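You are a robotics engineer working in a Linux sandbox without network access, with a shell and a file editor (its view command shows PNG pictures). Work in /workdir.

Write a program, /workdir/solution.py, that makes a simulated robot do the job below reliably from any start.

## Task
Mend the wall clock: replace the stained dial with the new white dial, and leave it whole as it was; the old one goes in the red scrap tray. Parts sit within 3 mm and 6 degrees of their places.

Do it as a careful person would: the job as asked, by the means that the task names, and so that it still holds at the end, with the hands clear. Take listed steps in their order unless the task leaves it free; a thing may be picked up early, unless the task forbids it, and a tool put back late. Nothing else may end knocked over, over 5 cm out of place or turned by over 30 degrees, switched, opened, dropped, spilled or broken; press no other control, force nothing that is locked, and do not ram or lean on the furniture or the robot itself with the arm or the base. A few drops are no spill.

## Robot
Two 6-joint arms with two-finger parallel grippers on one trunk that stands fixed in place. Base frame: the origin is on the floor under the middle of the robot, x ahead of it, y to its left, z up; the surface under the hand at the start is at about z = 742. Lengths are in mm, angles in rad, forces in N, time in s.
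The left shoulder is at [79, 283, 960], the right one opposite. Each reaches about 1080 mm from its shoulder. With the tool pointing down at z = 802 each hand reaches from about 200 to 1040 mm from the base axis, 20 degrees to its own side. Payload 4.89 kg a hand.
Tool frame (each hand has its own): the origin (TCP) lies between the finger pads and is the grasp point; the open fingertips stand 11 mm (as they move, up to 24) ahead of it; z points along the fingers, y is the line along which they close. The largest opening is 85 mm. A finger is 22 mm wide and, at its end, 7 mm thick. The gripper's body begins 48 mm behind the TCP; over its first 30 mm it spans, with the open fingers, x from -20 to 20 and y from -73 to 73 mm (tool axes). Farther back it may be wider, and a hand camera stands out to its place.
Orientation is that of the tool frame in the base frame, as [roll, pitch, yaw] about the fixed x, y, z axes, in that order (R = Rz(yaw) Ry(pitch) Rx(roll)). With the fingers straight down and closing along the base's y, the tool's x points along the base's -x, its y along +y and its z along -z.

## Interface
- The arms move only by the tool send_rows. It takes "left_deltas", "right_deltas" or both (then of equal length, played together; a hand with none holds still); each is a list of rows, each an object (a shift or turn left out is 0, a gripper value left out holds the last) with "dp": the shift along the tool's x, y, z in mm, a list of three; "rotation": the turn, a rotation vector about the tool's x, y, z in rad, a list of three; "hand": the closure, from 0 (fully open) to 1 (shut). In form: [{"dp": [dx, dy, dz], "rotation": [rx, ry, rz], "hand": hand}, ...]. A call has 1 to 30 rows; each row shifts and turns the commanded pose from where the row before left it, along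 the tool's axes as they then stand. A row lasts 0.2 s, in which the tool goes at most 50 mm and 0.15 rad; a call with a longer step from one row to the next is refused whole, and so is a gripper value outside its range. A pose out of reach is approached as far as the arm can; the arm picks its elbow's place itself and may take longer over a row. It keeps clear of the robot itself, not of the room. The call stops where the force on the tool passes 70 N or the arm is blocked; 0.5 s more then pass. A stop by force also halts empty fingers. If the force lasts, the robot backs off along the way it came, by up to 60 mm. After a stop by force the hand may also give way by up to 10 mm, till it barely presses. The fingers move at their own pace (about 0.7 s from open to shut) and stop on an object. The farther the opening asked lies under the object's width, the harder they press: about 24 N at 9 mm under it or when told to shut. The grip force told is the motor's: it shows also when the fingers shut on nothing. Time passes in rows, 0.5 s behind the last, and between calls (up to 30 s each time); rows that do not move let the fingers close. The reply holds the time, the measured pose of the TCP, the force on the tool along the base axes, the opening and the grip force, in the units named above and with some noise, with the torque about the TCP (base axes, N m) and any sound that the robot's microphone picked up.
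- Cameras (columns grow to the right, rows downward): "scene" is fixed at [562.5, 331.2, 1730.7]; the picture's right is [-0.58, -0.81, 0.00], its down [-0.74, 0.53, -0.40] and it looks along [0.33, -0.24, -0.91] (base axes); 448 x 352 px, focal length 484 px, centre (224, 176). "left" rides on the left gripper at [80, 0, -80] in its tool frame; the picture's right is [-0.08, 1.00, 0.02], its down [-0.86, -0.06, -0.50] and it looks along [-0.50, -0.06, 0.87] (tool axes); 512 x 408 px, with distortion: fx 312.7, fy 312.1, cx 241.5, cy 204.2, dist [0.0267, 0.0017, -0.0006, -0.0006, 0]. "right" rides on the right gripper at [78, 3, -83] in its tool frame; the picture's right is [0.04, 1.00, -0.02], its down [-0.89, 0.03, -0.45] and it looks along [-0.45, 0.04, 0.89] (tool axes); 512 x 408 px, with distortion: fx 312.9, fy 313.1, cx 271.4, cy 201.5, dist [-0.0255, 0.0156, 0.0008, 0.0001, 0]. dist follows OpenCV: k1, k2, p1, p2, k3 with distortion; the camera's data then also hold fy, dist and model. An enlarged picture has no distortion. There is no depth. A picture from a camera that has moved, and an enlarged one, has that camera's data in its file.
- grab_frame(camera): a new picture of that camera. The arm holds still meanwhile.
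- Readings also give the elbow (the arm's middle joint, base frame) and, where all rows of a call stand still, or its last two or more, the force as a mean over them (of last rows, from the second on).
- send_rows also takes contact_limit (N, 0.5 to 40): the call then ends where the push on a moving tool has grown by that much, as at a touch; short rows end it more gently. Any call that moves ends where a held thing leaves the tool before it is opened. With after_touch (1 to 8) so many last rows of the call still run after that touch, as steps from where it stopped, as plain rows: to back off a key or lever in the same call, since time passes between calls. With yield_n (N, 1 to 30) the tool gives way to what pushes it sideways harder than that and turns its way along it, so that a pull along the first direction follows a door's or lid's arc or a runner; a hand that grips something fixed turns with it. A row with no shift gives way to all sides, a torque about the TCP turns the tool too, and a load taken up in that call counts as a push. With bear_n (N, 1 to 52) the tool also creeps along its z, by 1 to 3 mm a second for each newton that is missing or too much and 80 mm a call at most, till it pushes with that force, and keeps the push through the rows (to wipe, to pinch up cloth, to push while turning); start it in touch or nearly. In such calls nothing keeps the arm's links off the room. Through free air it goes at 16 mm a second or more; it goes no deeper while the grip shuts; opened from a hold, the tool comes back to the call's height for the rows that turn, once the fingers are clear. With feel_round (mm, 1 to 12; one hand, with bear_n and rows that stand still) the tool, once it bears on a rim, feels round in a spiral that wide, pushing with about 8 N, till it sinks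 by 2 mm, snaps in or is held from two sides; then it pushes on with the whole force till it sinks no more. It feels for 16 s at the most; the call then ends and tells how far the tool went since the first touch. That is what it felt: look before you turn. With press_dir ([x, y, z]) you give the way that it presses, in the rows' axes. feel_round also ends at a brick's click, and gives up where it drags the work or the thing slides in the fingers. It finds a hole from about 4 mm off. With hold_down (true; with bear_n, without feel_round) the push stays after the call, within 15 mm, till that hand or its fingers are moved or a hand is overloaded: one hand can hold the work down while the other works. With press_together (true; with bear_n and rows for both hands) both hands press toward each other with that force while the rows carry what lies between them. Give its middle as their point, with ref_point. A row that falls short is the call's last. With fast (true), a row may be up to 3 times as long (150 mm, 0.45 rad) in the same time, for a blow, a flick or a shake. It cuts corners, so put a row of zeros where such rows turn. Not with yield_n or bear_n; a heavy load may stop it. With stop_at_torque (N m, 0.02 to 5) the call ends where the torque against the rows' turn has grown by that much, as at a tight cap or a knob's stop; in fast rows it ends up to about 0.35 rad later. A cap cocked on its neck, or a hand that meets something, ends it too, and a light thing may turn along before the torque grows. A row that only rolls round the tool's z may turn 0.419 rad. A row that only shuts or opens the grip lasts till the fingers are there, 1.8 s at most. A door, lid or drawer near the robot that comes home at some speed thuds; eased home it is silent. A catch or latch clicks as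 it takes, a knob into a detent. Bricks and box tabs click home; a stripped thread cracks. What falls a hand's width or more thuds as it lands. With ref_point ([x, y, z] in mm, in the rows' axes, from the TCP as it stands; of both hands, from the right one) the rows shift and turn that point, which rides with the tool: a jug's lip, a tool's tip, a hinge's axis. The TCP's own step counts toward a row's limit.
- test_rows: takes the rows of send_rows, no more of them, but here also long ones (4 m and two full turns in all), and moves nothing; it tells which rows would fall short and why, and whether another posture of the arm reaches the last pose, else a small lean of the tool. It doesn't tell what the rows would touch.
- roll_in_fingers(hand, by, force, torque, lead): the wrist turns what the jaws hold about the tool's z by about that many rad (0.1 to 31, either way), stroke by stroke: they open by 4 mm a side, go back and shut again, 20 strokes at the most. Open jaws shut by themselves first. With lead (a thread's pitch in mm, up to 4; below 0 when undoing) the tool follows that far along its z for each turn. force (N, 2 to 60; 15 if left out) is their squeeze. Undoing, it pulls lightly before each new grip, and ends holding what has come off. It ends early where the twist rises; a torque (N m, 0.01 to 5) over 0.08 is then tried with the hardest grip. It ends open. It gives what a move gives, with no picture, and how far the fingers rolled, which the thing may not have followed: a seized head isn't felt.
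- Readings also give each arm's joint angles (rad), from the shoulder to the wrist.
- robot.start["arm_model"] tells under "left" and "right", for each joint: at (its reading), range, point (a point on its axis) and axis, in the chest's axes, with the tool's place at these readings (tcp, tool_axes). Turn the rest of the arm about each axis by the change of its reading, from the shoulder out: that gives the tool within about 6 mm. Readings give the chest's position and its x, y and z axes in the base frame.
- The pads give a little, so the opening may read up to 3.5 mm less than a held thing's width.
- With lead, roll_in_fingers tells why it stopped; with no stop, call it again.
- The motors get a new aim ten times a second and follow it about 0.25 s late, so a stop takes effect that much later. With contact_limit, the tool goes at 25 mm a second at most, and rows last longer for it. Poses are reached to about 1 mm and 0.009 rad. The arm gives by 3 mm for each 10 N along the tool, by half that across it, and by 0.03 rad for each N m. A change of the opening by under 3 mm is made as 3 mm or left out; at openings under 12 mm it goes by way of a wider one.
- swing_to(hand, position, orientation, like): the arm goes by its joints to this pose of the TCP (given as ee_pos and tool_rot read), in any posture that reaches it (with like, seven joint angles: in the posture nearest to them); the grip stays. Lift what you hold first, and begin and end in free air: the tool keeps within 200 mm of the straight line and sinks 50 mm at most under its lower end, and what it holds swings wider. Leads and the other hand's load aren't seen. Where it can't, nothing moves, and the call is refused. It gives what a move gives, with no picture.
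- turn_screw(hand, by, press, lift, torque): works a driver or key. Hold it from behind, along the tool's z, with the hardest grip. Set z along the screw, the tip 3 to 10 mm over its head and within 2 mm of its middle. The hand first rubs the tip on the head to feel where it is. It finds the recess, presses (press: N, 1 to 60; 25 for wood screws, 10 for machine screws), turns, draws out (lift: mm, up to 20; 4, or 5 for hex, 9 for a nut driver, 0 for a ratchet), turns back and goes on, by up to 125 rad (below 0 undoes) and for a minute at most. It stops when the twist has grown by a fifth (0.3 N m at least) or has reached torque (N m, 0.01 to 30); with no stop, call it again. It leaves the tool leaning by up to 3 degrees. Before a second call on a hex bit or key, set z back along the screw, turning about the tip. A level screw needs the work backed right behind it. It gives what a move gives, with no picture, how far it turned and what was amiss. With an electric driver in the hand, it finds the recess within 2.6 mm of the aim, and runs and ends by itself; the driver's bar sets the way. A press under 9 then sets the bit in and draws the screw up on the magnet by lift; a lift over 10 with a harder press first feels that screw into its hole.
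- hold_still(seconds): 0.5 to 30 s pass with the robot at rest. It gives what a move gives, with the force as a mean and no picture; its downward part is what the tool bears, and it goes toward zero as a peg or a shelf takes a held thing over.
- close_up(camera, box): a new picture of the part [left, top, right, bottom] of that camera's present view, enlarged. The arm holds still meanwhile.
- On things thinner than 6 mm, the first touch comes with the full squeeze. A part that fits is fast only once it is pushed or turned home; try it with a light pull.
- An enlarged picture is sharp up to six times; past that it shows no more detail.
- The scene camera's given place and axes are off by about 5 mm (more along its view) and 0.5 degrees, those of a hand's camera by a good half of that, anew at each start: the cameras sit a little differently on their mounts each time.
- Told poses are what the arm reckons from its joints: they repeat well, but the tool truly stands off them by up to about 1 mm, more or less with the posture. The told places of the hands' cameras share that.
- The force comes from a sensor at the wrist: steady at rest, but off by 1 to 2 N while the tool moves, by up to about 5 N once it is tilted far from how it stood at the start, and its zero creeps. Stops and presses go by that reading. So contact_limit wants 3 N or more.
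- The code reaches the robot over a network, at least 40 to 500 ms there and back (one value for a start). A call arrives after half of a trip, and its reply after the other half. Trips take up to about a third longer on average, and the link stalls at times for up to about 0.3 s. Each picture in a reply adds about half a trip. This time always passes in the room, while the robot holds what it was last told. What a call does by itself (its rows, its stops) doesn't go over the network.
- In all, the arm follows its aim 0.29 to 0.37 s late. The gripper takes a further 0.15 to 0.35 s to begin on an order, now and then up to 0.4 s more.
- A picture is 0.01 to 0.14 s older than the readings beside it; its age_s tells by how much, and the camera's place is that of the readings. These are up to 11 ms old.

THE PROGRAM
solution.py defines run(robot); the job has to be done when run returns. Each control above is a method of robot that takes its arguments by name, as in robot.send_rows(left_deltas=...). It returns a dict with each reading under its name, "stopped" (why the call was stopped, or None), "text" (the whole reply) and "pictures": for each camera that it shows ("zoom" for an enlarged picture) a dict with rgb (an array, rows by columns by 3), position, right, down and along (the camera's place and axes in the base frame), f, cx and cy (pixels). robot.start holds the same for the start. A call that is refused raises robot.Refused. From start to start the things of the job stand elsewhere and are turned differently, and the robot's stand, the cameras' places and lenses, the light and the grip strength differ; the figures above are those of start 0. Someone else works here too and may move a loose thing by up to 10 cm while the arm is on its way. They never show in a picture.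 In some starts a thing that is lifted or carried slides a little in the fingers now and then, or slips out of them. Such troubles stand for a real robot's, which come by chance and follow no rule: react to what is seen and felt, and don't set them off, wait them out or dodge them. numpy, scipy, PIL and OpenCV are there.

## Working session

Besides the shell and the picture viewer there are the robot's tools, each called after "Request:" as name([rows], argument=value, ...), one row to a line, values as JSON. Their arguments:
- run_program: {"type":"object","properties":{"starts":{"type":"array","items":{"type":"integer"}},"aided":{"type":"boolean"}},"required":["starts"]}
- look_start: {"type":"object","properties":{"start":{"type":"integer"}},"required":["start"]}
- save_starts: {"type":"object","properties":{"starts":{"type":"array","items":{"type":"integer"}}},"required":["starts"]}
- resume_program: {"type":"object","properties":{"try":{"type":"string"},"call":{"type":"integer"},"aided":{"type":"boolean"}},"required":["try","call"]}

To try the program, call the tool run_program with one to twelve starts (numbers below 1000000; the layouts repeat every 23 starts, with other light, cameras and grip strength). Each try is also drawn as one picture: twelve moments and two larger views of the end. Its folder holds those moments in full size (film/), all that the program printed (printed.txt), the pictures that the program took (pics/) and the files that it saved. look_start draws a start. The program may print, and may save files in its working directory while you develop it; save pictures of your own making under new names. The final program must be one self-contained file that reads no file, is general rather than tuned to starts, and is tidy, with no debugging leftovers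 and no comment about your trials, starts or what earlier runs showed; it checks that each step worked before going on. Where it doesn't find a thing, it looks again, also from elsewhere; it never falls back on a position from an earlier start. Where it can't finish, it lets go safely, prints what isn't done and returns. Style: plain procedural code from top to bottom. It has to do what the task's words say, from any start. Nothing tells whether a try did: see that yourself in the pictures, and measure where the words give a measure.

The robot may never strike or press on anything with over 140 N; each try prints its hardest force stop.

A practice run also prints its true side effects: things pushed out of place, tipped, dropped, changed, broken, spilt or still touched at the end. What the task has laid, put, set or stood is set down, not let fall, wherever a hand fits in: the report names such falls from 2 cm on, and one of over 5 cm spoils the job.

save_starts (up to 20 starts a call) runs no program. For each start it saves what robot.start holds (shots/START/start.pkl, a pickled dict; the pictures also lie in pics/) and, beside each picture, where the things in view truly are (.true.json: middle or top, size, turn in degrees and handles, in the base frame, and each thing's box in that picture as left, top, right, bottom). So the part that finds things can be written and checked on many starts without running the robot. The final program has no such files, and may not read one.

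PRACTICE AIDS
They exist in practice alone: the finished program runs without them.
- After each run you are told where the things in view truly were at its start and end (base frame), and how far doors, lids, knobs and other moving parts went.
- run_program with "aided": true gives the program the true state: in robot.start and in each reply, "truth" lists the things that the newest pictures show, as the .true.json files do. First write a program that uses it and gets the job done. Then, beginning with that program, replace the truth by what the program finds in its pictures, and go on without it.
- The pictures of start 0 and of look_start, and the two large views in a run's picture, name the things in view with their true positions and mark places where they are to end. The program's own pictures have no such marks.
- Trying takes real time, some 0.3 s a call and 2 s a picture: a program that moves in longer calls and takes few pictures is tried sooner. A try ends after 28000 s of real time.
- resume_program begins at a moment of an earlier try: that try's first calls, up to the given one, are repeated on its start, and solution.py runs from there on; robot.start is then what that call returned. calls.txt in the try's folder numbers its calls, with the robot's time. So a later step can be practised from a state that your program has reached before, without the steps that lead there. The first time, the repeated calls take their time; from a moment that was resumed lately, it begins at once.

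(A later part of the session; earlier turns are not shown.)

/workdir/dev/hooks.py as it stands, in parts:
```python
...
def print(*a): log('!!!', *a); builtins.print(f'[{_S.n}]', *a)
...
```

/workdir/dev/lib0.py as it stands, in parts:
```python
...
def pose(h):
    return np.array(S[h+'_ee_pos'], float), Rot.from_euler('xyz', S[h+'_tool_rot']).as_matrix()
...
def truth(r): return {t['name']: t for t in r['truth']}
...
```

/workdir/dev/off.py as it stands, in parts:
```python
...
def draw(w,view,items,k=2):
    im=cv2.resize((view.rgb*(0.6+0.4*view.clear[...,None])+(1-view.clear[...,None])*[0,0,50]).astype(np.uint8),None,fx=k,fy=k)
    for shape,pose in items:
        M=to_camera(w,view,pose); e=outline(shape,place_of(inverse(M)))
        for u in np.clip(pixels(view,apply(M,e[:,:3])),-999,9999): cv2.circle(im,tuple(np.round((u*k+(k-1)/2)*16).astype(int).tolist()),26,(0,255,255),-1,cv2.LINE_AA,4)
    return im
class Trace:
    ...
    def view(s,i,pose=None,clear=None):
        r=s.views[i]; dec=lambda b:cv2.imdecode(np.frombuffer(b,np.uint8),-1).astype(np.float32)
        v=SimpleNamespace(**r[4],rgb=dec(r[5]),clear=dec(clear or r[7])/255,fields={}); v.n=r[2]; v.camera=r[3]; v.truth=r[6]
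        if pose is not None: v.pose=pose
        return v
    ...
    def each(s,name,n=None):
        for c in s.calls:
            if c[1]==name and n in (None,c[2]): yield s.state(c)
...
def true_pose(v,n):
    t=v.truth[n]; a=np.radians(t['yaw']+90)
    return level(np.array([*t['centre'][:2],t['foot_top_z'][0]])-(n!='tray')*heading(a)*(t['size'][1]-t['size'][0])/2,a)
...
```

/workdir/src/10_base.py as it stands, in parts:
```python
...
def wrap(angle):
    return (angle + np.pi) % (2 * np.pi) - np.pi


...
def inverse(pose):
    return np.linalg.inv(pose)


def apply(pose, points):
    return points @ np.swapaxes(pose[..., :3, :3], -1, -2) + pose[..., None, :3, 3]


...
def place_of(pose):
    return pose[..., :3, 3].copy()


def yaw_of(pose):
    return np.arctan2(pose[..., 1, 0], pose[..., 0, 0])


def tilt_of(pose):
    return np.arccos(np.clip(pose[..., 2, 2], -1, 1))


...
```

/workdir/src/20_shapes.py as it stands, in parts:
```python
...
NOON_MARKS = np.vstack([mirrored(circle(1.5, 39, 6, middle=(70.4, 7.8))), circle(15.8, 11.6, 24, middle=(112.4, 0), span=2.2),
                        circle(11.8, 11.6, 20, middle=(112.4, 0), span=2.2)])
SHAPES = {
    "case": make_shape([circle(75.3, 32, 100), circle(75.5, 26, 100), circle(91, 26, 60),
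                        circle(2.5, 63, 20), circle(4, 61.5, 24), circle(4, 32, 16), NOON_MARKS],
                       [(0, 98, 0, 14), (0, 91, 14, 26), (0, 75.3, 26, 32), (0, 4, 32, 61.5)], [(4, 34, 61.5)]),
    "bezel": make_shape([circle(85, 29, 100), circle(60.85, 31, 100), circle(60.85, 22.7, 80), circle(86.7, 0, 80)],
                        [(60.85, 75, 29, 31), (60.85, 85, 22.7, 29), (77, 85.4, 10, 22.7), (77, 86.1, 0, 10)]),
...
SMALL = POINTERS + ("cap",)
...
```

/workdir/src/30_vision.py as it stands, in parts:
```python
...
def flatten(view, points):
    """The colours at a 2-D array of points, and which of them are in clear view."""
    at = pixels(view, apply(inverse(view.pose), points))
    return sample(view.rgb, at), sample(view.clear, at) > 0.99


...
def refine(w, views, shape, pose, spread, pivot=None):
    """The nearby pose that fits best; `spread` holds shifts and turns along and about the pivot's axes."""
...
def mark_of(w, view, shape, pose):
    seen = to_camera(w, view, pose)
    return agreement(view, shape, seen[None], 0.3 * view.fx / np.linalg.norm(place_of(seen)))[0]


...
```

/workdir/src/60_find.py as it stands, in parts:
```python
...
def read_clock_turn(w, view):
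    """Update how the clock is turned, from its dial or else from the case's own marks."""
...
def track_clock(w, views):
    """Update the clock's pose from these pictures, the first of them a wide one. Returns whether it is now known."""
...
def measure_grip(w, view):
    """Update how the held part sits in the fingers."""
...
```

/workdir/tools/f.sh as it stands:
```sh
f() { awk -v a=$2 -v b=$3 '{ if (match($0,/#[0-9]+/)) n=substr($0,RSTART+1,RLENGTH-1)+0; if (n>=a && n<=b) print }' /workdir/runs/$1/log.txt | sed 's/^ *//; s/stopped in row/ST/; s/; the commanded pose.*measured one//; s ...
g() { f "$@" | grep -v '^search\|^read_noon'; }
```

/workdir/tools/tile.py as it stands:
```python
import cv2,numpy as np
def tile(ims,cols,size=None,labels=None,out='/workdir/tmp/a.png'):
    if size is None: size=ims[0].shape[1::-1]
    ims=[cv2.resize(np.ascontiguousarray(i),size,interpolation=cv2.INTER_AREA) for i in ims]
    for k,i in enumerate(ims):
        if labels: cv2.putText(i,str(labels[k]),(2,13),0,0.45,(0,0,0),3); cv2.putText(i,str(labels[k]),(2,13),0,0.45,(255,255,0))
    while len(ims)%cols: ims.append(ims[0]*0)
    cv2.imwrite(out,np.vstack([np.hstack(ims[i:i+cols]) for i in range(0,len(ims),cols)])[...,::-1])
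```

```bash
cd /workdir
. tools/f.sh; f 015_start2 72 82 | cut -c1-170; echo; f 015_start3 126 137| cut -c1-170;  echo; f 015_start6 118 128| cut -c1-170; echo; g 015_start8 28 38 | cut -c1-170
```

```text
#73 t=179 r 8r p=[702.1,-144.8,802.9] F=[-1.7,-0.9,0.2] gap=15.5/41 
search v20 n=819 mark 0.71
measure_grip cap at [ 700.17 -156.89 796.74] yaw -9.2 tilt 9.7 ERR [ 0.17 -0.89 20.74] yaw 0.8 truetilt 39 intool [ 7.73 -0.26 11.7 ]
#76 t=181 r 2r p=[701.9,-145.0,811.9] F=[-1.5,-0.8,-0.3] gap=15.5/42 
#77 t=183 r 4r p=[702.1,-146.6,795.2] F=[-2.3,-0.5,0.9] gap=15.5/42 
search v22 n=819 mark 0.67
measure_grip cap at [ 699.91 -159.39 791.81] yaw -9.1 tilt 0.6 ERR [ 0.91 0.61 21.81] yaw -0.1 truetilt 48 intool [ 8.01 -0.24 11.37]
-- set_down
#80 t=186 r 2r p=[701.8,-145.6,790.3] F=[-2.0,-0.2,0.6] gap=15.5/42 
#81 t=188 r 11r {lim4} p=[702.0,-146.2,772.0] F=[-2.3,-0.5,1.2] gap=15.5/42 ST 7 
!!! cap: the cap did not come to stand at the right height
-- line_up
!!! cap: the cap cannot be put there as it is held
-- line_up
!!! cap: the cap cannot be put there as it is held
-- line_up
!!! cap: the cap cannot be put there as it is held
-- line_up
!!! cap: the cap cannot be put there as it is held
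-- line_up
!!! cap: the cap cannot be put there as it is held
-- line_up
!!! cap: the cap cannot be put there as it is held
!!! Stopped: the cap could not be brought to the bench. Not done: cap to the bench,minute hand to the bench,hour hand to the bench,stained dial to the tray,white dial to 
-- line_up
!!! Traceback (most recent call last):
File "solution.py",line 1592,in run
try: _run(_Spy(robot))
~~~~^^^^^^^^^^^^^
File "solution.py",line 1511,in run
recover(w)
~~~~~~~^^^
File "solution.py",line 1465,in recover
set_down(w,hand,line_up(w,hand,"bench",places[costs.argmin(),0]))
~~~~~~~^^^^^^^^^^^^^^^^^^^^^^^^^^^^^^^^^^^^^^^^^^^^^
File "solution.py",line 1570,in outer
r = inner(w,*a,**k)
File "solution.py",line 1328,in line_up
raise Setback(f"the {name} cannot be put there as it is held")
<run_path>.Setback: the cap cannot be put there as it is held

END t=188.0 cpu=13 views=23

#126 t=246 l 15r p=[915.1,387.7,808.0] F=[0.6,0.4,-0.6] gap=4.0/37 
search v32 n=3213 mark 0.56
read_noon v32 match 0.64
measure_grip stained dial at [911.04 451.25 780.33] yaw 23.9 tilt 0.0 ERR [0.15 0.08 0.33] yaw -0.1 truetilt 0 intool [-0.74 56.9 39.88]
track_tray True tray at [910.55 438.98 730.65] yaw 84.5 tilt 0.0 ERR [-1.45 0.98 0.65] yaw 90.5 truetilt 0
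-- set_down
#128 t=248 l 2r p=[915.9,386.4,802.9] F=[-0.1,0.6,-0.7] gap=4.0/38 
#129 t=251 l 11r {lim4} p=[916.1,386.7,767.8] F=[0.1,0.2,-0.5] gap=4.0/38 
#130 t=254 l 13r {lim3} p=[916.0,387.1,762.8] F=[0.5,0.0,0.5] gap=4.0/37 ST 11 
#131 t=255 l 2r p=[916.1,387.1,762.8] F=[0.5,-0.1,0.1] gap=12.8/0 
#132 t=258 l 9r p=[915.7,384.5,817.4] F=[0.3,-0.3,-0.1] gap=12.8/0 
search v33 n=69 mark 0.48
read_noon v33 match 0.64
search v33 n=5909 mark 0.48
read_noon v33 match 0.64
search v33 n=13965 mark 0.48
read_noon v33 match 0.64
find_lying False stained dial at [911.23 450.55 734.65] yaw 24.4 tilt 0.0 ERR [ 0.31 0.45 -0.35] yaw -0.6 truetilt 0
#134 t=261 l 7r p=[915.3,384.4,901.0] F=[0.2,0.6,-0.6] gap=12.8/0 
#135 t=263 l 6r p=[888.4,445.0,908.7] F=[0.3,0.5,-0.3] gap=85.2/0 
search v34 n=69 mark 0.40
search v34 n=5909 mark 0.42
search v34 n=13965 mark 0.42
find_lying False stained dial at [911.23 450.55 734.65] yaw 24.4 tilt 0.0 ERR [ 0.31 0.45 -0.35] yaw -0.6 truetilt 0
#137 t=267 l 15r p=[905.3,432.2,889.7] F=[0.5,1.0,0.3] gap=85.2/0 
search v35 n=69 mark 0.40
search v35 n=5909 mark 0.42
search v35 n=13965 mark 0.42
find_lying False stained dial at [911.23 450.55 734.65] yaw 24.4 tilt 0.0 ERR [ 0.31 0.45 -0.35] yaw -0.6 truetilt 0

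#119 t=219 l 2r p=[838.6,326.5,805.0] F=[-0.3,-0.2,-0.7] gap=4.0/19 
#120 t=222 l 11r {lim4} p=[838.9,326.2,768.9] F=[-0.2,-0.4,0.1] gap=4.0/18 
#121 t=224 l 13r {lim3} p=[839.2,327.0,763.4] F=[0.0,-0.3,0.6] gap=4.0/18 ST 12 
#122 t=226 l 2r p=[839.3,327.0,763.4] F=[0.2,-0.4,0.3] gap=12.7/0 
#123 t=228 l 9r p=[838.1,324.2,817.8] F=[0.6,-0.6,-0.3] gap=12.7/0 
search v33 n=69 mark 0.48
read_noon v33 match 0.63
search v33 n=5909 mark 0.48
read_noon v33 match 0.63
search v33 n=13965 mark 0.47
read_noon v33 match 0.64
find_lying False stained dial at [856.92 389.52 734.94] yaw 4.3 tilt 0.0 ERR [ 0.41 -0.16 -1.06] yaw 0.3 truetilt 0
#125 t=231 l 7r p=[838.2,324.0,895.4] F=[0.2,-0.1,0.3] gap=12.7/0 
#126 t=233 l 6r p=[829.1,383.3,907.0] F=[0.3,0.0,-0.5] gap=85.2/0 
search v34 n=69 mark 0.41
search v34 n=5909 mark 0.43
read_noon v34 match 0.62
search v34 n=13965 mark 0.43
read_noon v34 match 0.62
find_lying False stained dial at [856.92 389.52 734.94] yaw 4.3 tilt 0.0 ERR [ 0.41 -0.16 -1.06] yaw 0.3 truetilt 0
#128 t=237 l 15r p=[851.0,408.0,888.5] F=[0.1,-0.6,-0.4] gap=85.2/0 
search v35 n=69 mark 0.44
read_noon v35 match 0.63
search v35 n=5909 mark 0.46
read_noon v35 match 0.63
search v35 n=13965 mark 0.46
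read_noon v35 match 0.63
find_lying False stained dial at [856.92 389.52 734.94] yaw 4.3 tilt 0.0 ERR [ 0.41 -0.16 -1.06] yaw 0.3 truetilt 0

#28 t=56 r 2r p=[802.8,156.7,836.1] F=[0.3,-1.0,0.2] gap=0.0/48 
#29 t=58 r 13r {lim4} p=[802.8,156.6,833.5] F=[0.8,-1.2,0.5] gap=0.0/48 ST 8 
#30 t=62 r 12r {'bear_n': 20,'hold_down': True} p=[802.6,156.4,833.2] F=[-2.6,-2.2,19.1] gap=0.0/49 
#31 t=63 l 4r p=[810.6,246.4,806.2] F=[2.1,0.0,-2.5] gap=28.4/60 otherF=[-3.5,-2.4,19.8] [802.7,156.4,833.2] 
#32 t=65 l 4r p=[810.3,246.2,810.2] F=[0.2,0.1,-1.4] gap=28.4/60 otherF=[-2.5,-2.1,19.2] [802.6,156.4,833.2] ['heard: pop']
#33 t=67 r 6r p=[802.7,156.7,836.5] F=[0.6,-1.2,0.6] gap=0.0/48 
#34 t=70 r 12r p=[802.3,44.4,885.4] F=[0.5,-0.7,-0.3] gap=0.0/49 
#35 t=74 r 17r p=[429.1,-269.2,1060.8] F=[0.2,0.9,0.2] gap=0.0/48 
#36 t=78 l 12r p=[811.0,245.5,852.6] F=[-0.2,-0.1,-2.1] gap=28.4/59 
-- line_up
#37 t=79 l 2r p=[810.8,245.6,867.6] F=[-0.4,-0.1,0.4] gap=0.0/32 ST 2 (left hand): the held thing left the tool 
!!! bezel: ST 2 (left hand): the held thing left the tool
!!! bezel: no grip takes the bezel to the bench
!!! bezel: no grip takes the bezel to the bench
!!! bezel: no grip takes the bezel to the bench
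!!! bezel: no grip takes the bezel to the bench
!!! bezel: no grip takes the bezel to the bench
!!! bezel: no grip takes the bezel to the bench
!!! Stopped: the bezel could not be brought to the bench. Not done: bezel to the bench,cap to the bench,minute hand to the bench,hour hand to the bench,stained dial to th
#38 t=97 l 11r p=[429.6,270.3,1061.9] F=[0.5,-0.6,-0.1] gap=0.0/40 
END t=96.8 cpu=23 views=14
```

```bash
cd /workdir && . tools/f.sh; g 015_start10 136 186 | cut -c1-170; echo; g 015_start11 134 150 | cut -c1-170; echo; g 015_start5 226 232 | cut -c1-170
```

```text
#136 t=262 l 9r p=[740.7,493.5,825.0] F=[0.2,-1.1,-1.5] gap=12.9/0 
find_lying True stained dial at [732.51 558.03 742.39] yaw 40.2 tilt 0.0 ERR [-0.05 -0.08 -0.61] yaw 0.2 truetilt 0
===== white dial -> clock (call 137,t=262.4)
plan_move left -> clock [721.25 253.75 769. ] grip [54.56 31.5 27.91] lean 0.19
#138 t=266 l 12r p=[918.2,93.0,822.9] F=[-0.2,0.1,0.3] gap=12.9/0 
find_lying True white dial at [976.51 70.82 739.01] yaw 127.5 tilt 0.0 ERR [-0.26 -0.64 1.01] yaw -0.5 truetilt 0
#140 t=268 l 6r p=[917.1,94.1,788.7] F=[-0.7,-0.5,0.5] gap=12.9/0 
#141 t=269 l 2r p=[918.1,94.5,787.7] F=[-0.6,-0.2,0.5] gap=12.9/0 
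#142 t=272 l 7r {lim5} p=[918.0,94.4,766.8] F=[-0.6,-0.2,0.7] gap=12.9/0 
#143 t=273 l 2r p=[918.0,94.5,766.8] F=[-0.4,-0.2,0.6] gap=2.7/17 
#144 t=275 l 6r p=[918.4,94.5,786.8] F=[-0.5,-0.5,-1.4] gap=2.7/17 
-- line_up
measure_grip white dial at [975.94 69.5 758.61] yaw 125.5 tilt 0.5 ERR [-0.7 -0.86 0.61] yaw -0.5 truetilt 0 intool [ 0.8 -55.95 40.06]
#146 t=277 l 3r p=[918.2,94.7,810.3] F=[-0.5,-0.8,-1.2] gap=2.7/17 
#147 t=281 l 18r p=[746.5,218.9,851.4] F=[0.0,-1.4,0.0] gap=2.7/17 
measure_grip white dial at [702.2 174.17 823.01] yaw 14.2 tilt 0.4 ERR [ 0.57 -0.74 1.01] yaw 0.2 truetilt 0 intool [ 0.78 -55.91 40.4 ]
track_clock True case at [719.94 253.44 738.46] yaw 14.1 tilt 0.0 ERR [ 0.4 -0.7 0.46] yaw -1.9 truetilt 0
#149 t=283 l 5r p=[765.0,298.8,851.1] F=[-0.1,-1.6,-0.2] gap=2.7/17 
measure_grip white dial at [720.74 253.99 822.77] yaw 14.3 tilt 0.2 ERR [ 0.1 -0.92 0.77] yaw 0.3 truetilt 0 intool [ 0.78 -55.89 40.44]
track_clock True case at [719.94 253.44 738.46] yaw 14.1 tilt 0.0 ERR [ 0.4 -0.7 0.46] yaw -1.9 truetilt 0
-- mount
#151 t=285 l 3r p=[765.2,298.6,846.1] F=[-0.5,-1.3,0.1] gap=2.7/17 
#152 t=287 l 6r {lim6} p=[765.3,298.6,829.6] F=[-0.2,-1.3,0.3] gap=2.7/17 
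#153 t=288 l 2r p=[764.5,298.3,830.5] F=[0.1,-0.8,0.0] gap=2.7/17 
#154 t=293 l 21r {lim7} p=[764.5,298.7,801.4] F=[-1.4,-0.4,5.5] gap=2.7/17 
#155 t=295 l 9r {lim3} p=[764.4,299.0,801.3] F=[-0.7,-0.9,2.3] gap=2.7/17 ST 4 
!!! white dial: the white dial did not go down to its seat
-- line_up
#156 t=296 l 4r p=[764.6,298.1,840.5] F=[0.2,-1.3,-0.4] gap=2.7/17 
#157 t=301 l 17r p=[779.0,-56.0,810.1] F=[-0.5,-0.6,-0.1] gap=2.7/17 
measure_grip white dial at [ 735.67 -101.92 781.49] yaw 14.8 tilt 4.5 ERR [ 0.02 -0.76 6.49] yaw -0.2 truetilt 5 intool [ -0.86 -56.06 40.8 ]
-- set_down
#159 t=302 l 2r p=[780.0,-57.3,805.3] F=[-0.1,-1.2,-0.4] gap=2.7/17 
#160 t=305 l 11r {lim4} p=[780.5,-57.4,769.9] F=[0.2,-0.8,0.2] gap=2.7/17 
#161 t=307 l 13r {lim3} p=[780.8,-57.4,767.6] F=[-0.9,-1.1,1.2] gap=2.7/17 ST 7 
#162 t=309 l 2r p=[780.8,-57.4,767.6] F=[-0.3,-1.3,0.9] gap=12.9/0 
#163 t=311 l 9r p=[782.8,-56.1,821.6] F=[0.1,-1.4,-0.1] gap=12.9/0 
find_lying True white dial at [ 735.27 -101.06 738.7 ] yaw 14.2 tilt 0.0 ERR [-0.36 -0.97 0.7 ] yaw 0.2 truetilt 0
plan_move left -> clock [719.94 253.44 769. ] grip [31.5 54.56 27.91] lean 0.20
#165 t=314 l 6r p=[752.0,-39.8,821.7] F=[-0.1,-0.7,0.9] gap=12.9/0 
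find_lying True white dial at [ 735.41 -100.73 739.02] yaw 14.2 tilt 0.0 ERR [-0.22 -0.64 1.02] yaw 0.2 truetilt 0
#167 t=316 l 6r p=[752.0,-40.2,786.8] F=[-0.4,-1.1,1.2] gap=12.9/0 
#168 t=318 l 7r {lim5} p=[752.2,-40.0,766.1] F=[-0.3,-1.1,0.7] gap=12.9/0 
#169 t=320 l 2r p=[752.2,-40.0,766.1] F=[-0.8,-0.8,1.0] gap=3.1/18 
#170 t=322 l 6r p=[751.8,-39.8,786.3] F=[-0.7,-0.8,-0.3] gap=3.1/18 
-- line_up
measure_grip white dial at [ 735.98 -100.58 758.7 ] yaw 14.5 tilt 0.0 ERR [ 0.32 -0.42 0.7 ] yaw -0.5 truetilt 0 intool [ -1.19 -56.08 39.14]
#172 t=323 l 3r p=[752.0,-39.9,809.4] F=[-0.7,-0.4,-0.3] gap=3.1/18 
#173 t=327 l 13r p=[756.1,213.9,889.6] F=[-0.4,-1.1,0.0] gap=3.1/17 
measure_grip white dial at [739.67 153.64 861.74] yaw 14.1 tilt 0.0 ERR [ 0.04 -0.27 0.74] yaw 0.1 truetilt 0 intool [ -1.21 -56.05 39.41]
track_clock True case at [720.6 253.17 738.46] yaw 14.1 tilt 0.0 ERR [ 0.05 -0.97 0.46] yaw -1.9 truetilt 0
#175 t=329 l 7r p=[737.5,314.0,849.8] F=[-0.8,-0.6,0.4] gap=3.1/18 
measure_grip white dial at [721.04 253.54 821.71] yaw 14.1 tilt 0.4 ERR [ 0.4 -0.37 0.71] yaw 0.1 truetilt 0 intool [ -1.23 -56.03 39.51]
track_clock True case at [720.6 253.17 738.46] yaw 14.1 tilt 0.0 ERR [ 0.05 -0.97 0.46] yaw -1.9 truetilt 0
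-- mount
#177 t=331 l 3r p=[737.6,314.1,844.5] F=[-0.6,-0.6,0.5] gap=3.1/18 
#178 t=333 l 5r {lim6} p=[737.9,314.3,828.9] F=[-0.4,-1.1,0.4] gap=3.1/18 
#179 t=334 l 2r p=[736.9,313.9,828.6] F=[-0.4,-0.7,0.5] gap=3.1/18 
#180 t=339 l 21r {lim7} p=[736.7,313.7,799.1] F=[-0.5,-1.3,2.9] gap=3.1/18 
#181 t=341 l 9r {lim3} p=[736.6,313.6,798.4] F=[-0.6,-0.7,1.9] gap=3.1/18 ST 6 
#182 t=342 l 2r p=[736.6,313.6,798.5] F=[-0.4,-0.7,1.1] gap=12.9/0 
#183 t=345 l 9r p=[737.4,315.9,853.0] F=[-0.7,-1.2,0.1] gap=12.9/0 
track_clock True case at [720.66 253. 738.46] yaw 14.1 tilt 0.0 ERR [ 0.12 -1.15 0.46] yaw -1.9 truetilt 0
!!! white dial: the white dial does not sit true
plan_move left -> clock [720.66 253. 769. ] grip [10.94 62.04 27.91] lean 0.19
#185 t=347 l 6r p=[714.4,315.2,855.0] F=[-0.3,-0.5,0.4] gap=12.9/0 
track_clock True case at [720.51 252.9 738.46] yaw 14.1 tilt 0.0 ERR [-0.03 -1.24 0.46] yaw -1.9 truetilt 0

#134 t=274 l 7r {lim5} p=[731.1,-89.5,776.0] F=[-0.1,0.2,-0.1] gap=12.8/0 
#135 t=276 l 2r p=[731.1,-89.5,776.1] F=[-0.1,0.6,0.0] gap=2.9/41 
#136 t=278 l 6r p=[731.1,-89.3,795.8] F=[0.3,0.1,-1.0] gap=2.9/41 
-- line_up
measure_grip white dial at [758.21 -29.75 767.56] yaw -144.8 tilt 0.4 ERR [-0.48 -0.33 0.56] yaw 0.2 truetilt 0 intool [-2.07 58.66 40.38]
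#138 t=280 l 3r p=[731.2,-89.4,820.4] F=[0.6,0.4,-1.2] gap=2.9/40 
#139 t=286 l 25r p=[813.5,250.9,902.8] F=[-0.1,-0.4,-0.7] gap=2.9/41 
measure_grip white dial at [767.1 205.3 874.52] yaw 14.4 tilt 0.0 ERR [-0.54 -0.61 0.52] yaw 0.4 truetilt 0 intool [-2.08 58.67 40.53]
track_clock True case at [804.11 245.52 747.47] yaw 14.7 tilt 0.0 ERR [-0.02 -0.24 0.47] yaw -2.3 truetilt 0
#141 t=288 l 6r p=[852.6,292.4,862.7] F=[0.2,-0.4,-0.4] gap=2.9/40 
measure_grip white dial at [806.09 246.56 834.32] yaw 14.4 tilt 0.4 ERR [ 0.46 -0.36 1.32] yaw 0.4 truetilt 0 intool [-2.07 58.67 40.53]
track_clock True case at [804.11 245.52 747.47] yaw 14.7 tilt 0.0 ERR [-0.02 -0.24 0.47] yaw -2.3 truetilt 0
-- mount
#143 t=290 l 3r p=[852.5,292.0,857.5] F=[0.1,-0.1,-0.5] gap=2.9/40 
#144 t=292 l 5r {lim6} p=[852.9,292.4,841.4] F=[0.0,-0.6,-0.1] gap=2.9/40 
#145 t=293 l 2r p=[850.9,291.5,842.0] F=[-0.2,-0.2,-0.3] gap=2.9/41 
#146 t=298 l 21r {lim7} p=[850.8,291.6,814.4] F=[-0.5,-0.4,1.0] gap=2.9/40 ST 21 
#147 t=300 l 7r {lim7} p=[851.2,291.5,814.4] F=[0.1,-0.3,0.4] gap=2.9/40 ST 7 
#148 t=302 l 7r {lim7} p=[851.2,291.4,814.4] F=[-0.4,-0.3,0.7] gap=2.9/41 ST 7 
!!! white dial: the white dial did not go down to its seat
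-- line_up
#149 t=304 l 4r p=[851.4,291.6,853.0] F=[-0.6,0.1,-1.2] gap=2.9/40 
#150 t=307 l 14r p=[818.9,5.4,820.6] F=[-0.1,0.1,-0.4] gap=2.9/40 
measure_grip white dial at [772.36 -40.3 791.89] yaw 14.6 tilt 0.0 ERR [-0.29 -0.14 0.89] yaw -0.4 truetilt 0 intool [-2.01 58.66 40.54]
-- set_down

#226 t=483 l 6r p=[747.6,-104.2,796.6] F=[-0.6,0.0,1.6] gap=38.1/0 
#227 t=484 l 2r p=[747.9,-105.3,796.7] F=[-0.5,0.3,1.0] gap=38.1/0 
#228 t=485 l 2r p=[748.8,-104.6,796.9] F=[-0.9,0.2,1.4] gap=38.1/0 
#229 t=488 l 7r {lim5} p=[749.3,-104.9,777.7] F=[-0.5,0.4,1.9] gap=38.1/0 
#230 t=490 l 2r p=[749.3,-104.9,777.8] F=[-0.6,0.3,1.8] gap=0.0/63 
#231 t=492 l 2r p=[749.3,-104.9,777.8] F=[-0.5,-0.1,2.0] gap=38.1/0 
!!! bezel: the fingers missed the bezel
plan_move left -> clock [768.3 163.59 760.72] grip [-12.01 -68.09 40.96] lean 0.00
#232 t=494 l 5r p=[749.0,-104.6,832.6] F=[0.5,-0.2,0.2] gap=38.1/0 
```

```bash
cd /workdir && . tools/f.sh; g 015_start2 64 73 | cut -c1-170; cd dev; cat > t6.py <<'E'
from off import *
T=Trace('015_start2'); ims=[]
for i in (19,20,22):
    v=T.view(i); ims.append(v.rgb.astype(np.uint8)); print(v.truth['cap'])
T=Trace('015_start0')
for w,v in T.each('measure_grip'):
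    if w.held=='cap': ims.append(v.rgb.astype(np.uint8)); print(v.truth['cap']); break
tile(ims,2,(600,480))
E
python3 t6.py
```

```text
#64 t=156 l 12r {'bear_n': 52,'hold_down': True} p=[826.8,0.7,804.9] F=[-9.8,2.5,52.2] gap=0.0/32 ['heard: pop']
#65 t=158 r 4r p=[821.0,-49.4,838.0] F=[0.6,0.7,0.4] gap=15.5/42 otherF=[-10.9,2.9,51.1] [827.3,0.7,805.1] 
#66 t=162 l 11r p=[826.8,0.4,808.6] F=[0.9,0.3,-0.5] gap=0.0/33 
#67 t=165 l 11r p=[850.5,91.6,873.3] F=[0.8,0.2,-0.1] gap=0.0/33 
#68 t=170 l 18r p=[429.9,270.1,1061.9] F=[0.1,-0.1,-0.4] gap=0.0/33 
#69 t=172 r 3r p=[821.1,-49.6,842.5] F=[0.8,0.6,-0.6] gap=15.5/42 
-- line_up
#70 t=175 r 9r p=[700.0,-161.7,817.7] F=[0.7,0.8,-0.2] gap=15.5/42 
measure_grip cap at [ 699.67 -165.08 800.01] yaw -9.0 tilt 39.5 ERR [-0.33 -6.08 9.01] yaw 0.0 truetilt 0 intool [ 6.4 -0.27 17.21]
#73 t=179 r 8r p=[702.1,-144.8,802.9] F=[-1.7,-0.9,0.2] gap=15.5/41 
measure_grip cap at [ 700.17 -156.89 796.74] yaw -9.2 tilt 9.7 ERR [ 0.17 -0.89 20.74] yaw 0.8 truetilt 39 intool [ 7.73 -0.26 11.7 ]
{'name': 'brass hand cap', 'centre': [700.0, -156.0, 786.0], 'size': [16.0, 16.0, 15.0], 'yaw': -100.0, 'tilt': 39, 'foot_top_z': [776.0, 797.0]}
{'name': 'brass hand cap', 'centre': [700.0, -156.0, 786.0], 'size': [16.0, 16.0, 15.0], 'yaw': -100.0, 'tilt': 39, 'foot_top_z': [776.0, 797.0]}
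{'name': 'brass hand cap', 'centre': [699.0, -160.0, 781.0], 'size': [16.0, 16.0, 15.0], 'yaw': -99.0, 'tilt': 48, 'foot_top_z': [770.0, 792.0]}
{'name': 'brass hand cap', 'centre': [699.0, -27.0, 794.0], 'size': [17.0, 17.0, 16.0], 'yaw': -98.0, 'tilt': 0, 'foot_top_z': [786.0, 802.0]}
```

View /workdir/tmp/a.png

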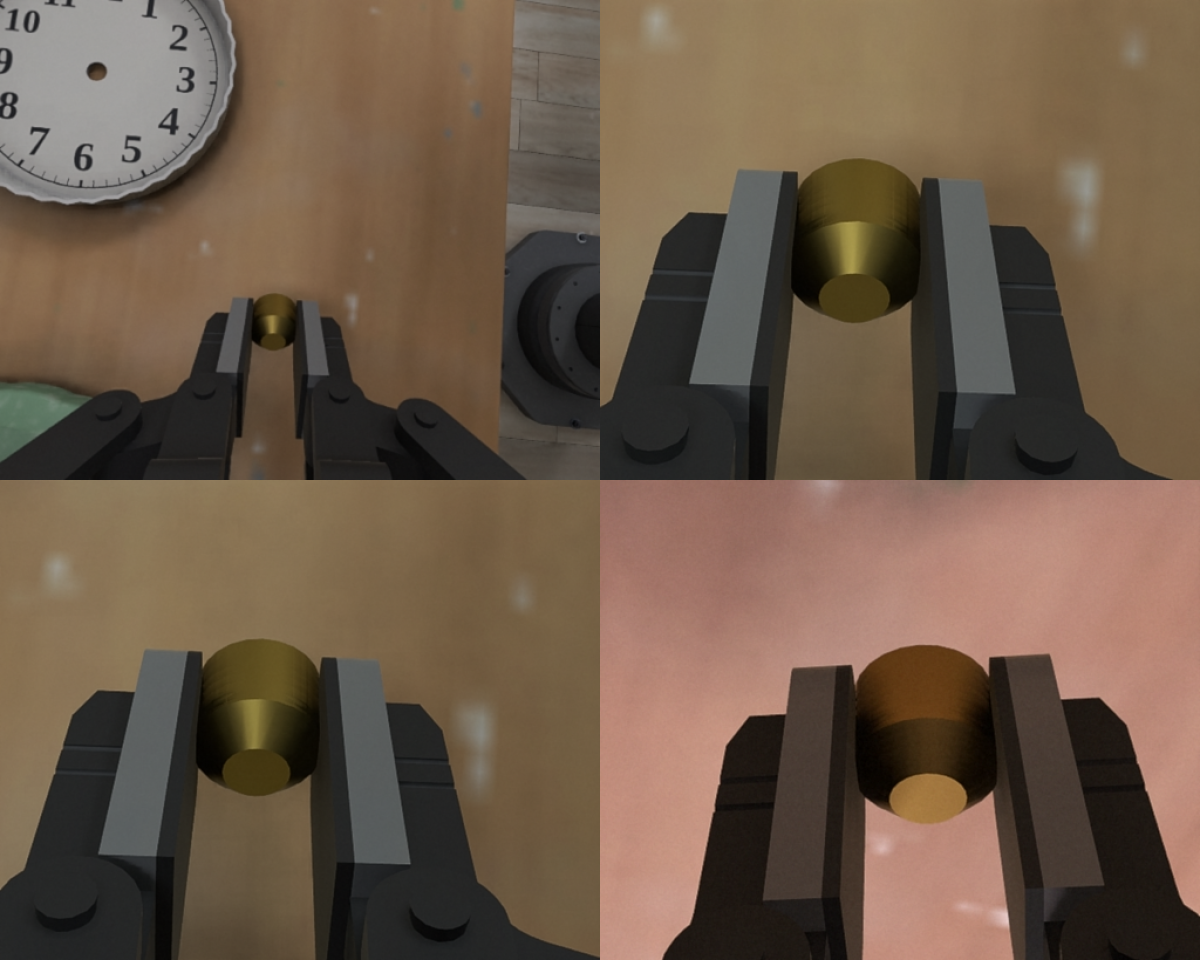

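```bash
cd /workdir; grep -h "measure_grip" runs/0{09,10,14,15}*/log.txt | awk '{ $1="";$2=""; print }' | sed 's/at \[[^]]*\] yaw [^ ]*//' | awk '{t=0; for(i=1;i<=NF;i++){ if($i=="tilt"||$i=="truetilt") if ($(i+1)>2.5) t=1}; if(t) print}' | head -30; cd dev; cat > t6.py <<'E'
from off import *
ims=[]
for r in ('015_start2','015_start0','015_start5','015_start7'):
  T=Trace(r)
  for w,v in T.each('measure_grip'):
    if w.held=='cap':
        p0=v.tool@inverse(w.grip); p1=refine(w,[v],SHAPES['cap'],p0,[1.5,1.5,1.5,.1,.1,0]); print(w.scale,mark_of(w,v,SHAPES['cap'],p0),mark_of(w,v,SHAPES['cap'],p1),place_of(p1)-place_of(p0),tilt_of(p1))
        ims.append(draw(w,v,[(SHAPES['cap'],p1)],3)[250:950,450:1150]); measure_grip(w,v); ims.append(draw(w,v,[(SHAPES['cap'],w.pose['cap'])],3)[250:950,450:1150]); break
tile(ims,4,(400,400))
E
python3 t6.py
```

```text
  cap  tilt 34.5 ERR [ 1.36 -4.48 6.27] yaw 10.3 truetilt 34 intool [-3.17 0.03 28.51]
  stained dial  tilt 2.7 ERR [-0.12 -0.27 4.12] yaw 0.3 truetilt 3 intool [-2.12 60.8 44.41]
  white dial  tilt 3.1 ERR [ 1.45 -1. 3.06] yaw 0.1 truetilt 3 intool [-12.38 -60.4 44.1 ]
  white dial  tilt 7.5 ERR [-0.83 -0.06 13.39] yaw 0.8 truetilt 7 intool [-21.15 -59.5 48.79]
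  white dial  tilt 4.5 ERR [ 0.02 -0.76 6.49] yaw -0.2 truetilt 5 intool [ -0.86 -56.06 40.8 ]
  white dial  tilt 2.9 ERR [ 0.78 -1.17 3.38] yaw 0.5 truetilt 3 intool [ -1.24 -55.9 39.79]
  white dial  tilt 3.0 ERR [ 0.33 -0.5 3.3 ] yaw -0.4 truetilt 3 intool [ -1.46 -55.88 39.64]
  white dial  tilt 3.0 ERR [ 0.5 -0.16 3.91] yaw 0.3 truetilt 3 intool [ -1.54 -55.92 39.68]
  white dial  tilt 2.8 ERR [ 0.46 -0.54 3.01] yaw -0.1 truetilt 3 intool [ -1.39 -55.86 40.8 ]
  white dial  tilt 2.8 ERR [ 0.98 -0.08 3.25] yaw 0.3 truetilt 3 intool [ -0.87 -55.82 39.96]
  cap  tilt 39.5 ERR [-0.33 -6.08 9.01] yaw 0.0 truetilt 0 intool [ 6.4 -0.27 17.21]
  cap  tilt 9.7 ERR [ 0.17 -0.89 20.74] yaw 0.8 truetilt 39 intool [ 7.73 -0.26 11.7 ]
  cap  tilt 0.6 ERR [ 0.91 0.61 21.81] yaw -0.1 truetilt 48 intool [ 8.01 -0.24 11.37]
  cap  tilt 3.6 ERR [-0.2 0.32 1.29] yaw -8.2 truetilt 4 intool [ 2.06 -0.02 29.7 ]
  hour hand  tilt 3.3 ERR [ 0.36 -0.05 1.41] yaw 0.2 truetilt 3 intool [ 0.17 -0.02 25.82]
0.9697356884076087 0.36169347167015076 0.7932112216949463 [ 0.21 -0.22 -0.77] 0.001634158940993238
1.0489523887482157 0.7337185740470886 0.8278747200965881 [-0.42 -0.37 -0.4 ] 0.0
0.9445670778672013 0.7549011707305908 0.7835298776626587 [-0.44  0.26  0.14] 0.015903181125470147
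1.078250194272422 0.6491784453392029 0.7341061234474182 [-0.67 -0.17 -0.23] 0.013041369903594374
```

View /workdir/tmp/a.png

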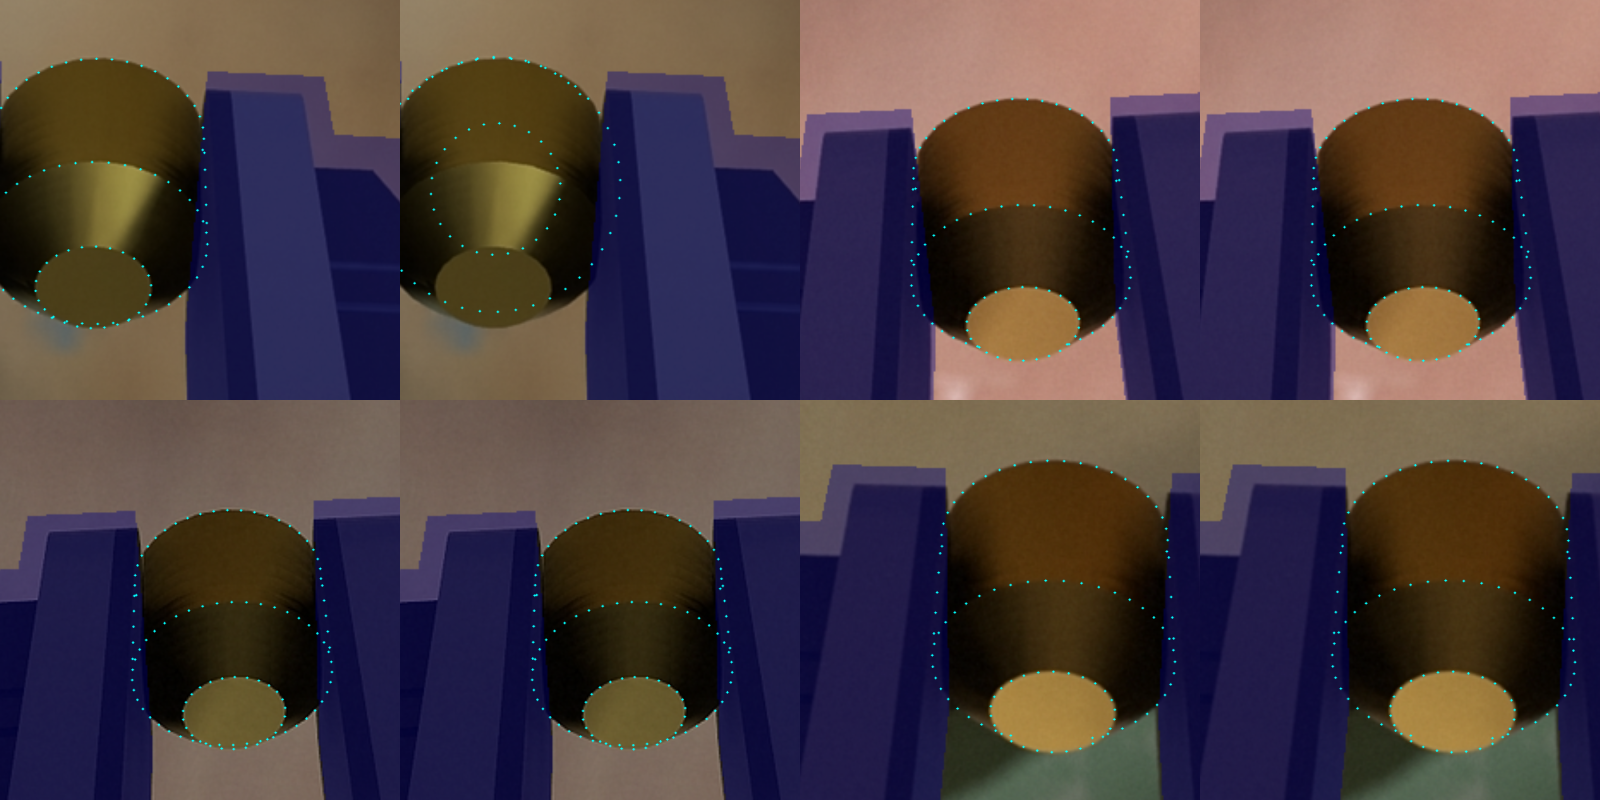

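```bash
cd /workdir/dev; cat > t7.py <<'E'
from off import *
for s in (0,2,3,4,5,6,7,9,10,11):
    T=Trace(f'015_start{s}'); out=[]
    for w,views in T.each('track_clock'):
        v=views[0]
        if 'case' not in v.truth: continue
        ty=yaw_of(true_pose(v,'case')); e0=np.degrees(wrap(yaw_of(w.pose['case'])-ty))
        track_clock(w,views); ok=read_clock_turn(w,v)
        vis=flatten(v,apply(w.pose['case'],NOON_MARKS[:,:3]*w.scale)[None])[1].mean()
        out.append(f"{len(w.stack)}{(w.held or ' ')[0]}:{e0:.1f}>{np.degrees(wrap(yaw_of(w.pose['case'])-ty)):.1f}{'' if ok else '?'}/{vis:.1f}")
    print(s,' '.join(out))
    o=[]
    for w,v in T.each('measure_grip'):
        if w.held in SMALL and w.held in v.truth:
            t=true_pose(v,w.held); o.append(f"{w.held[0]} {np.degrees(yaw_of(w.grip))%90:.0f}>{np.degrees(yaw_of(v.tool)-yaw_of(t))%90:.0f} dz{place_of(w.grip)[2]-(v.tool[2,3]-t[2,3]):.0f}")
    print('    ',' | '.join(o))
E
python3 t7.py
```

```text
0 5 :0.3>0.2/0.4 4 :0.3>0.3/1.0 3 :0.3>0.1/1.0 2 :0.3>0.2/1.0 1 :0.3>0.0/1.0 0w:0.3>0.3?/0.3 0w:0.3>0.3?/0.0 1 :0.3>0.2/0.1 1h:0.3>0.6/1.0 2 :0.3>0.3/1.0 2m:0.3>0.5/0.8 3 :0.3>0.3/1.0 3c:0.3>0.6/0.8 4 :0.3>0.3/1.0 4b:0.3>0.5/0.4 5 :0.3>0.7/0.1
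     c 30>29 dz-0 | m 90>0 dz-0 | h 90>1 dz-0 | h 90>0 dz1 | m 90>89 dz0 | c 90>89 dz1
2 5 :-0.1>-0.2/0.1 4 :-0.1>-0.2/1.0
     c 90>90 dz-1 | c 90>1 dz-15 | c 0>0 dz-21
3 5 :-0.6>-0.5/1.0 4 :-0.6>-0.4/1.0 3 :-0.6>-0.3/1.0 2 :-0.6>-0.4/1.0 1 :-0.6>-0.1/1.0
     c 30>29 dz-1 | m 0>90 dz-1 | h 90>89 dz-1
4 5 :-0.2>-0.2/0.1 4 :-0.2>-0.1/1.0 3 :-3.2>0.6/1.0 2 :0.6>0.5/1.0 1 :0.6>0.6/0.5 0w:0.6>-0.4/1.0 0w:0.6>0.6?/0.0 1 :0.6>0.4/0.2 1h:0.6>0.8/1.0 2 :0.6>0.6/1.0 2m:0.6>0.7/1.0 3 :0.6>0.7/1.0 3c:0.6>0.7/0.9 4 :0.6>0.7/1.0 4b:0.6>0.6/0.3 5 :0.6>0.7/0.2
     c 90>82 dz-4 | m 90>1 dz-1 | h 0>89 dz-1 | h 0>1 dz0 | m 90>0 dz0 | c 90>81 dz-0
5 5 :0.4>0.4/0.1 4 :0.4>0.3/1.0 3 :0.4>0.5/1.0 2 :0.4>0.5/1.0 1 :0.4>0.4/0.3 0w:0.4>0.3/1.0 0w:0.4>0.4?/0.0 1 :0.4>0.4/0.0 1h:0.4>0.4/1.0 2 :0.4>0.5/1.0 2m:0.4>0.2/1.0 3 :0.4>0.3/1.0 3c:0.4>0.1/0.9 4 :0.4>0.1/1.0 4b:0.4>0.5/0.1 5 :0.4>0.4/0.2
     c 30>29 dz-0 | m 0>0 dz0 | h 0>1 dz0 | h 0>0 dz1 | m 0>90 dz0 | c 0>90 dz1
6 5 :0.4>0.6/0.0 4 :0.4>0.6/1.0 3 :-0.6>-0.3/1.0 2 :-0.6>-0.3/1.0 1 :-0.6>-0.3/0.3
     c 30>25 dz-2 | m 90>0 dz-0 | h 90>89 dz-0
7 5 :0.3>0.3/0.5 4 :0.3>0.3/1.0 3 :0.3>0.4/1.0 2 :0.3>0.3/0.8 1 :0.3>0.4/0.4 0w:0.3>-0.7/1.0 0w:0.3>0.3?/0.0 1 :0.3>0.4/1.0 1h:0.3>-0.3/0.8 2 :0.3>0.2/0.9 2m:0.3>0.3/0.9 3 :0.3>0.5/1.0 3c:0.3>0.8/0.9 4 :0.3>0.3/1.0 4b:0.3>0.5/1.0 5 :0.3>0.3/1.0
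     c 0>0 dz0 | m 90>89 dz0 | h 90>1 dz0 | h 90>0 dz1 | m 0>90 dz-0 | c 90>0 dz0
9 5 :0.4>0.4/0.0 4 :0.4>0.4/1.0 3 :-0.6>-0.1/1.0 2 :-0.6>0.8/1.0 1 :-0.6>0.2/0.5 0w:-0.6>-0.8/1.0 0w:-0.6>-0.6?/0.0 1 :-0.6>-0.2/0.1 1h:-0.6>-0.2/1.0 2 :-0.6>-0.3/1.0 2m:-0.6>-0.9/0.8 3 :-0.6>-0.3/1.0 3c:-0.6>-0.5/0.7 4 :-0.6>-0.3/1.0 4b:-0.6>-0.7/0.2 5 :-0.6>-0.7/0.1
     c 30>25 dz-1 | m 90>89 dz-0 | h 0>88 dz-2 | h 0>1 dz0 | m 90>0 dz0 | c 90>85 dz0
10 5 :0.1>0.1/0.5 4 :0.1>0.3/1.0 3 :-0.9>0.7/1.0 2 :-0.9>0.4/1.0 1 :-0.9>0.5/1.0 0w:-1.9>-0.4/1.0 0w:-1.9>-0.4/0.8 0w:-1.9>0.9/1.0 0w:-1.9>-1.9?/0.0 1 :-1.9>-1.9?/0.4 1 :-1.9>-1.9/0.1 0w:-1.9>-0.3/1.0 0w:-1.9>-1.9?/0.0 1 :-1.9>-1.9?/0.1 1 :-1.9>-2.0/0.2 0w:-1.9>-0.4/1.0 0w:-1.9>-1.9?/0.0 1 :-1.9>-1.9?/0.1 1 :-1.9>-1.9/0.2 0w:-1.9>0.8/1.0 0w:-1.9>-1.9?/0.0 1 :-1.9>-1.9/0.1 1 :-1.9>-1.9/0.2 0w:-1.9>0.8/1.0 0w:-1.9>-1.9?/0.0 1 :-1.9>-1.9?/0.1 1 :-1.9>-1.9/0.1 0w:-1.9>-0.2/1.0 0w:-1.9>-1.9?/0.0 1 :-1.9>-1.9?/0.1
     c 60>63 dz-2 | m 0>88 dz0 | h 90>86 dz-0
11 5 :-0.3>-0.3/0.4 4 :-0.3>-0.2/1.0 3 :-0.3>0.8/1.0 2 :-0.3>0.6/1.0 1 :-0.3>0.8/1.0 0w:-2.3>-1.1/1.0 0w:-2.3>0.0/1.0 0w:-2.3>-0.9/1.0 0w:-2.3>-2.3?/0.0 1 :-1.3>-1.2/1.0 1h:-1.3>-1.4/1.0 2 :-1.3>-1.5/1.0 2m:-1.3>-1.4/0.8 3 :-1.3>-1.4/1.0 3c:-1.3>-1.4/0.6 4 :-1.3>-1.3/1.0 4b:-1.3>-1.2/0.1 5 :-1.3>-1.2/0.5
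     c 60>61 dz-1 | m 0>89 dz-0 | h 90>88 dz-1 | h 0>0 dz0 | m 0>90 dz0 | c 0>1 dz0
```

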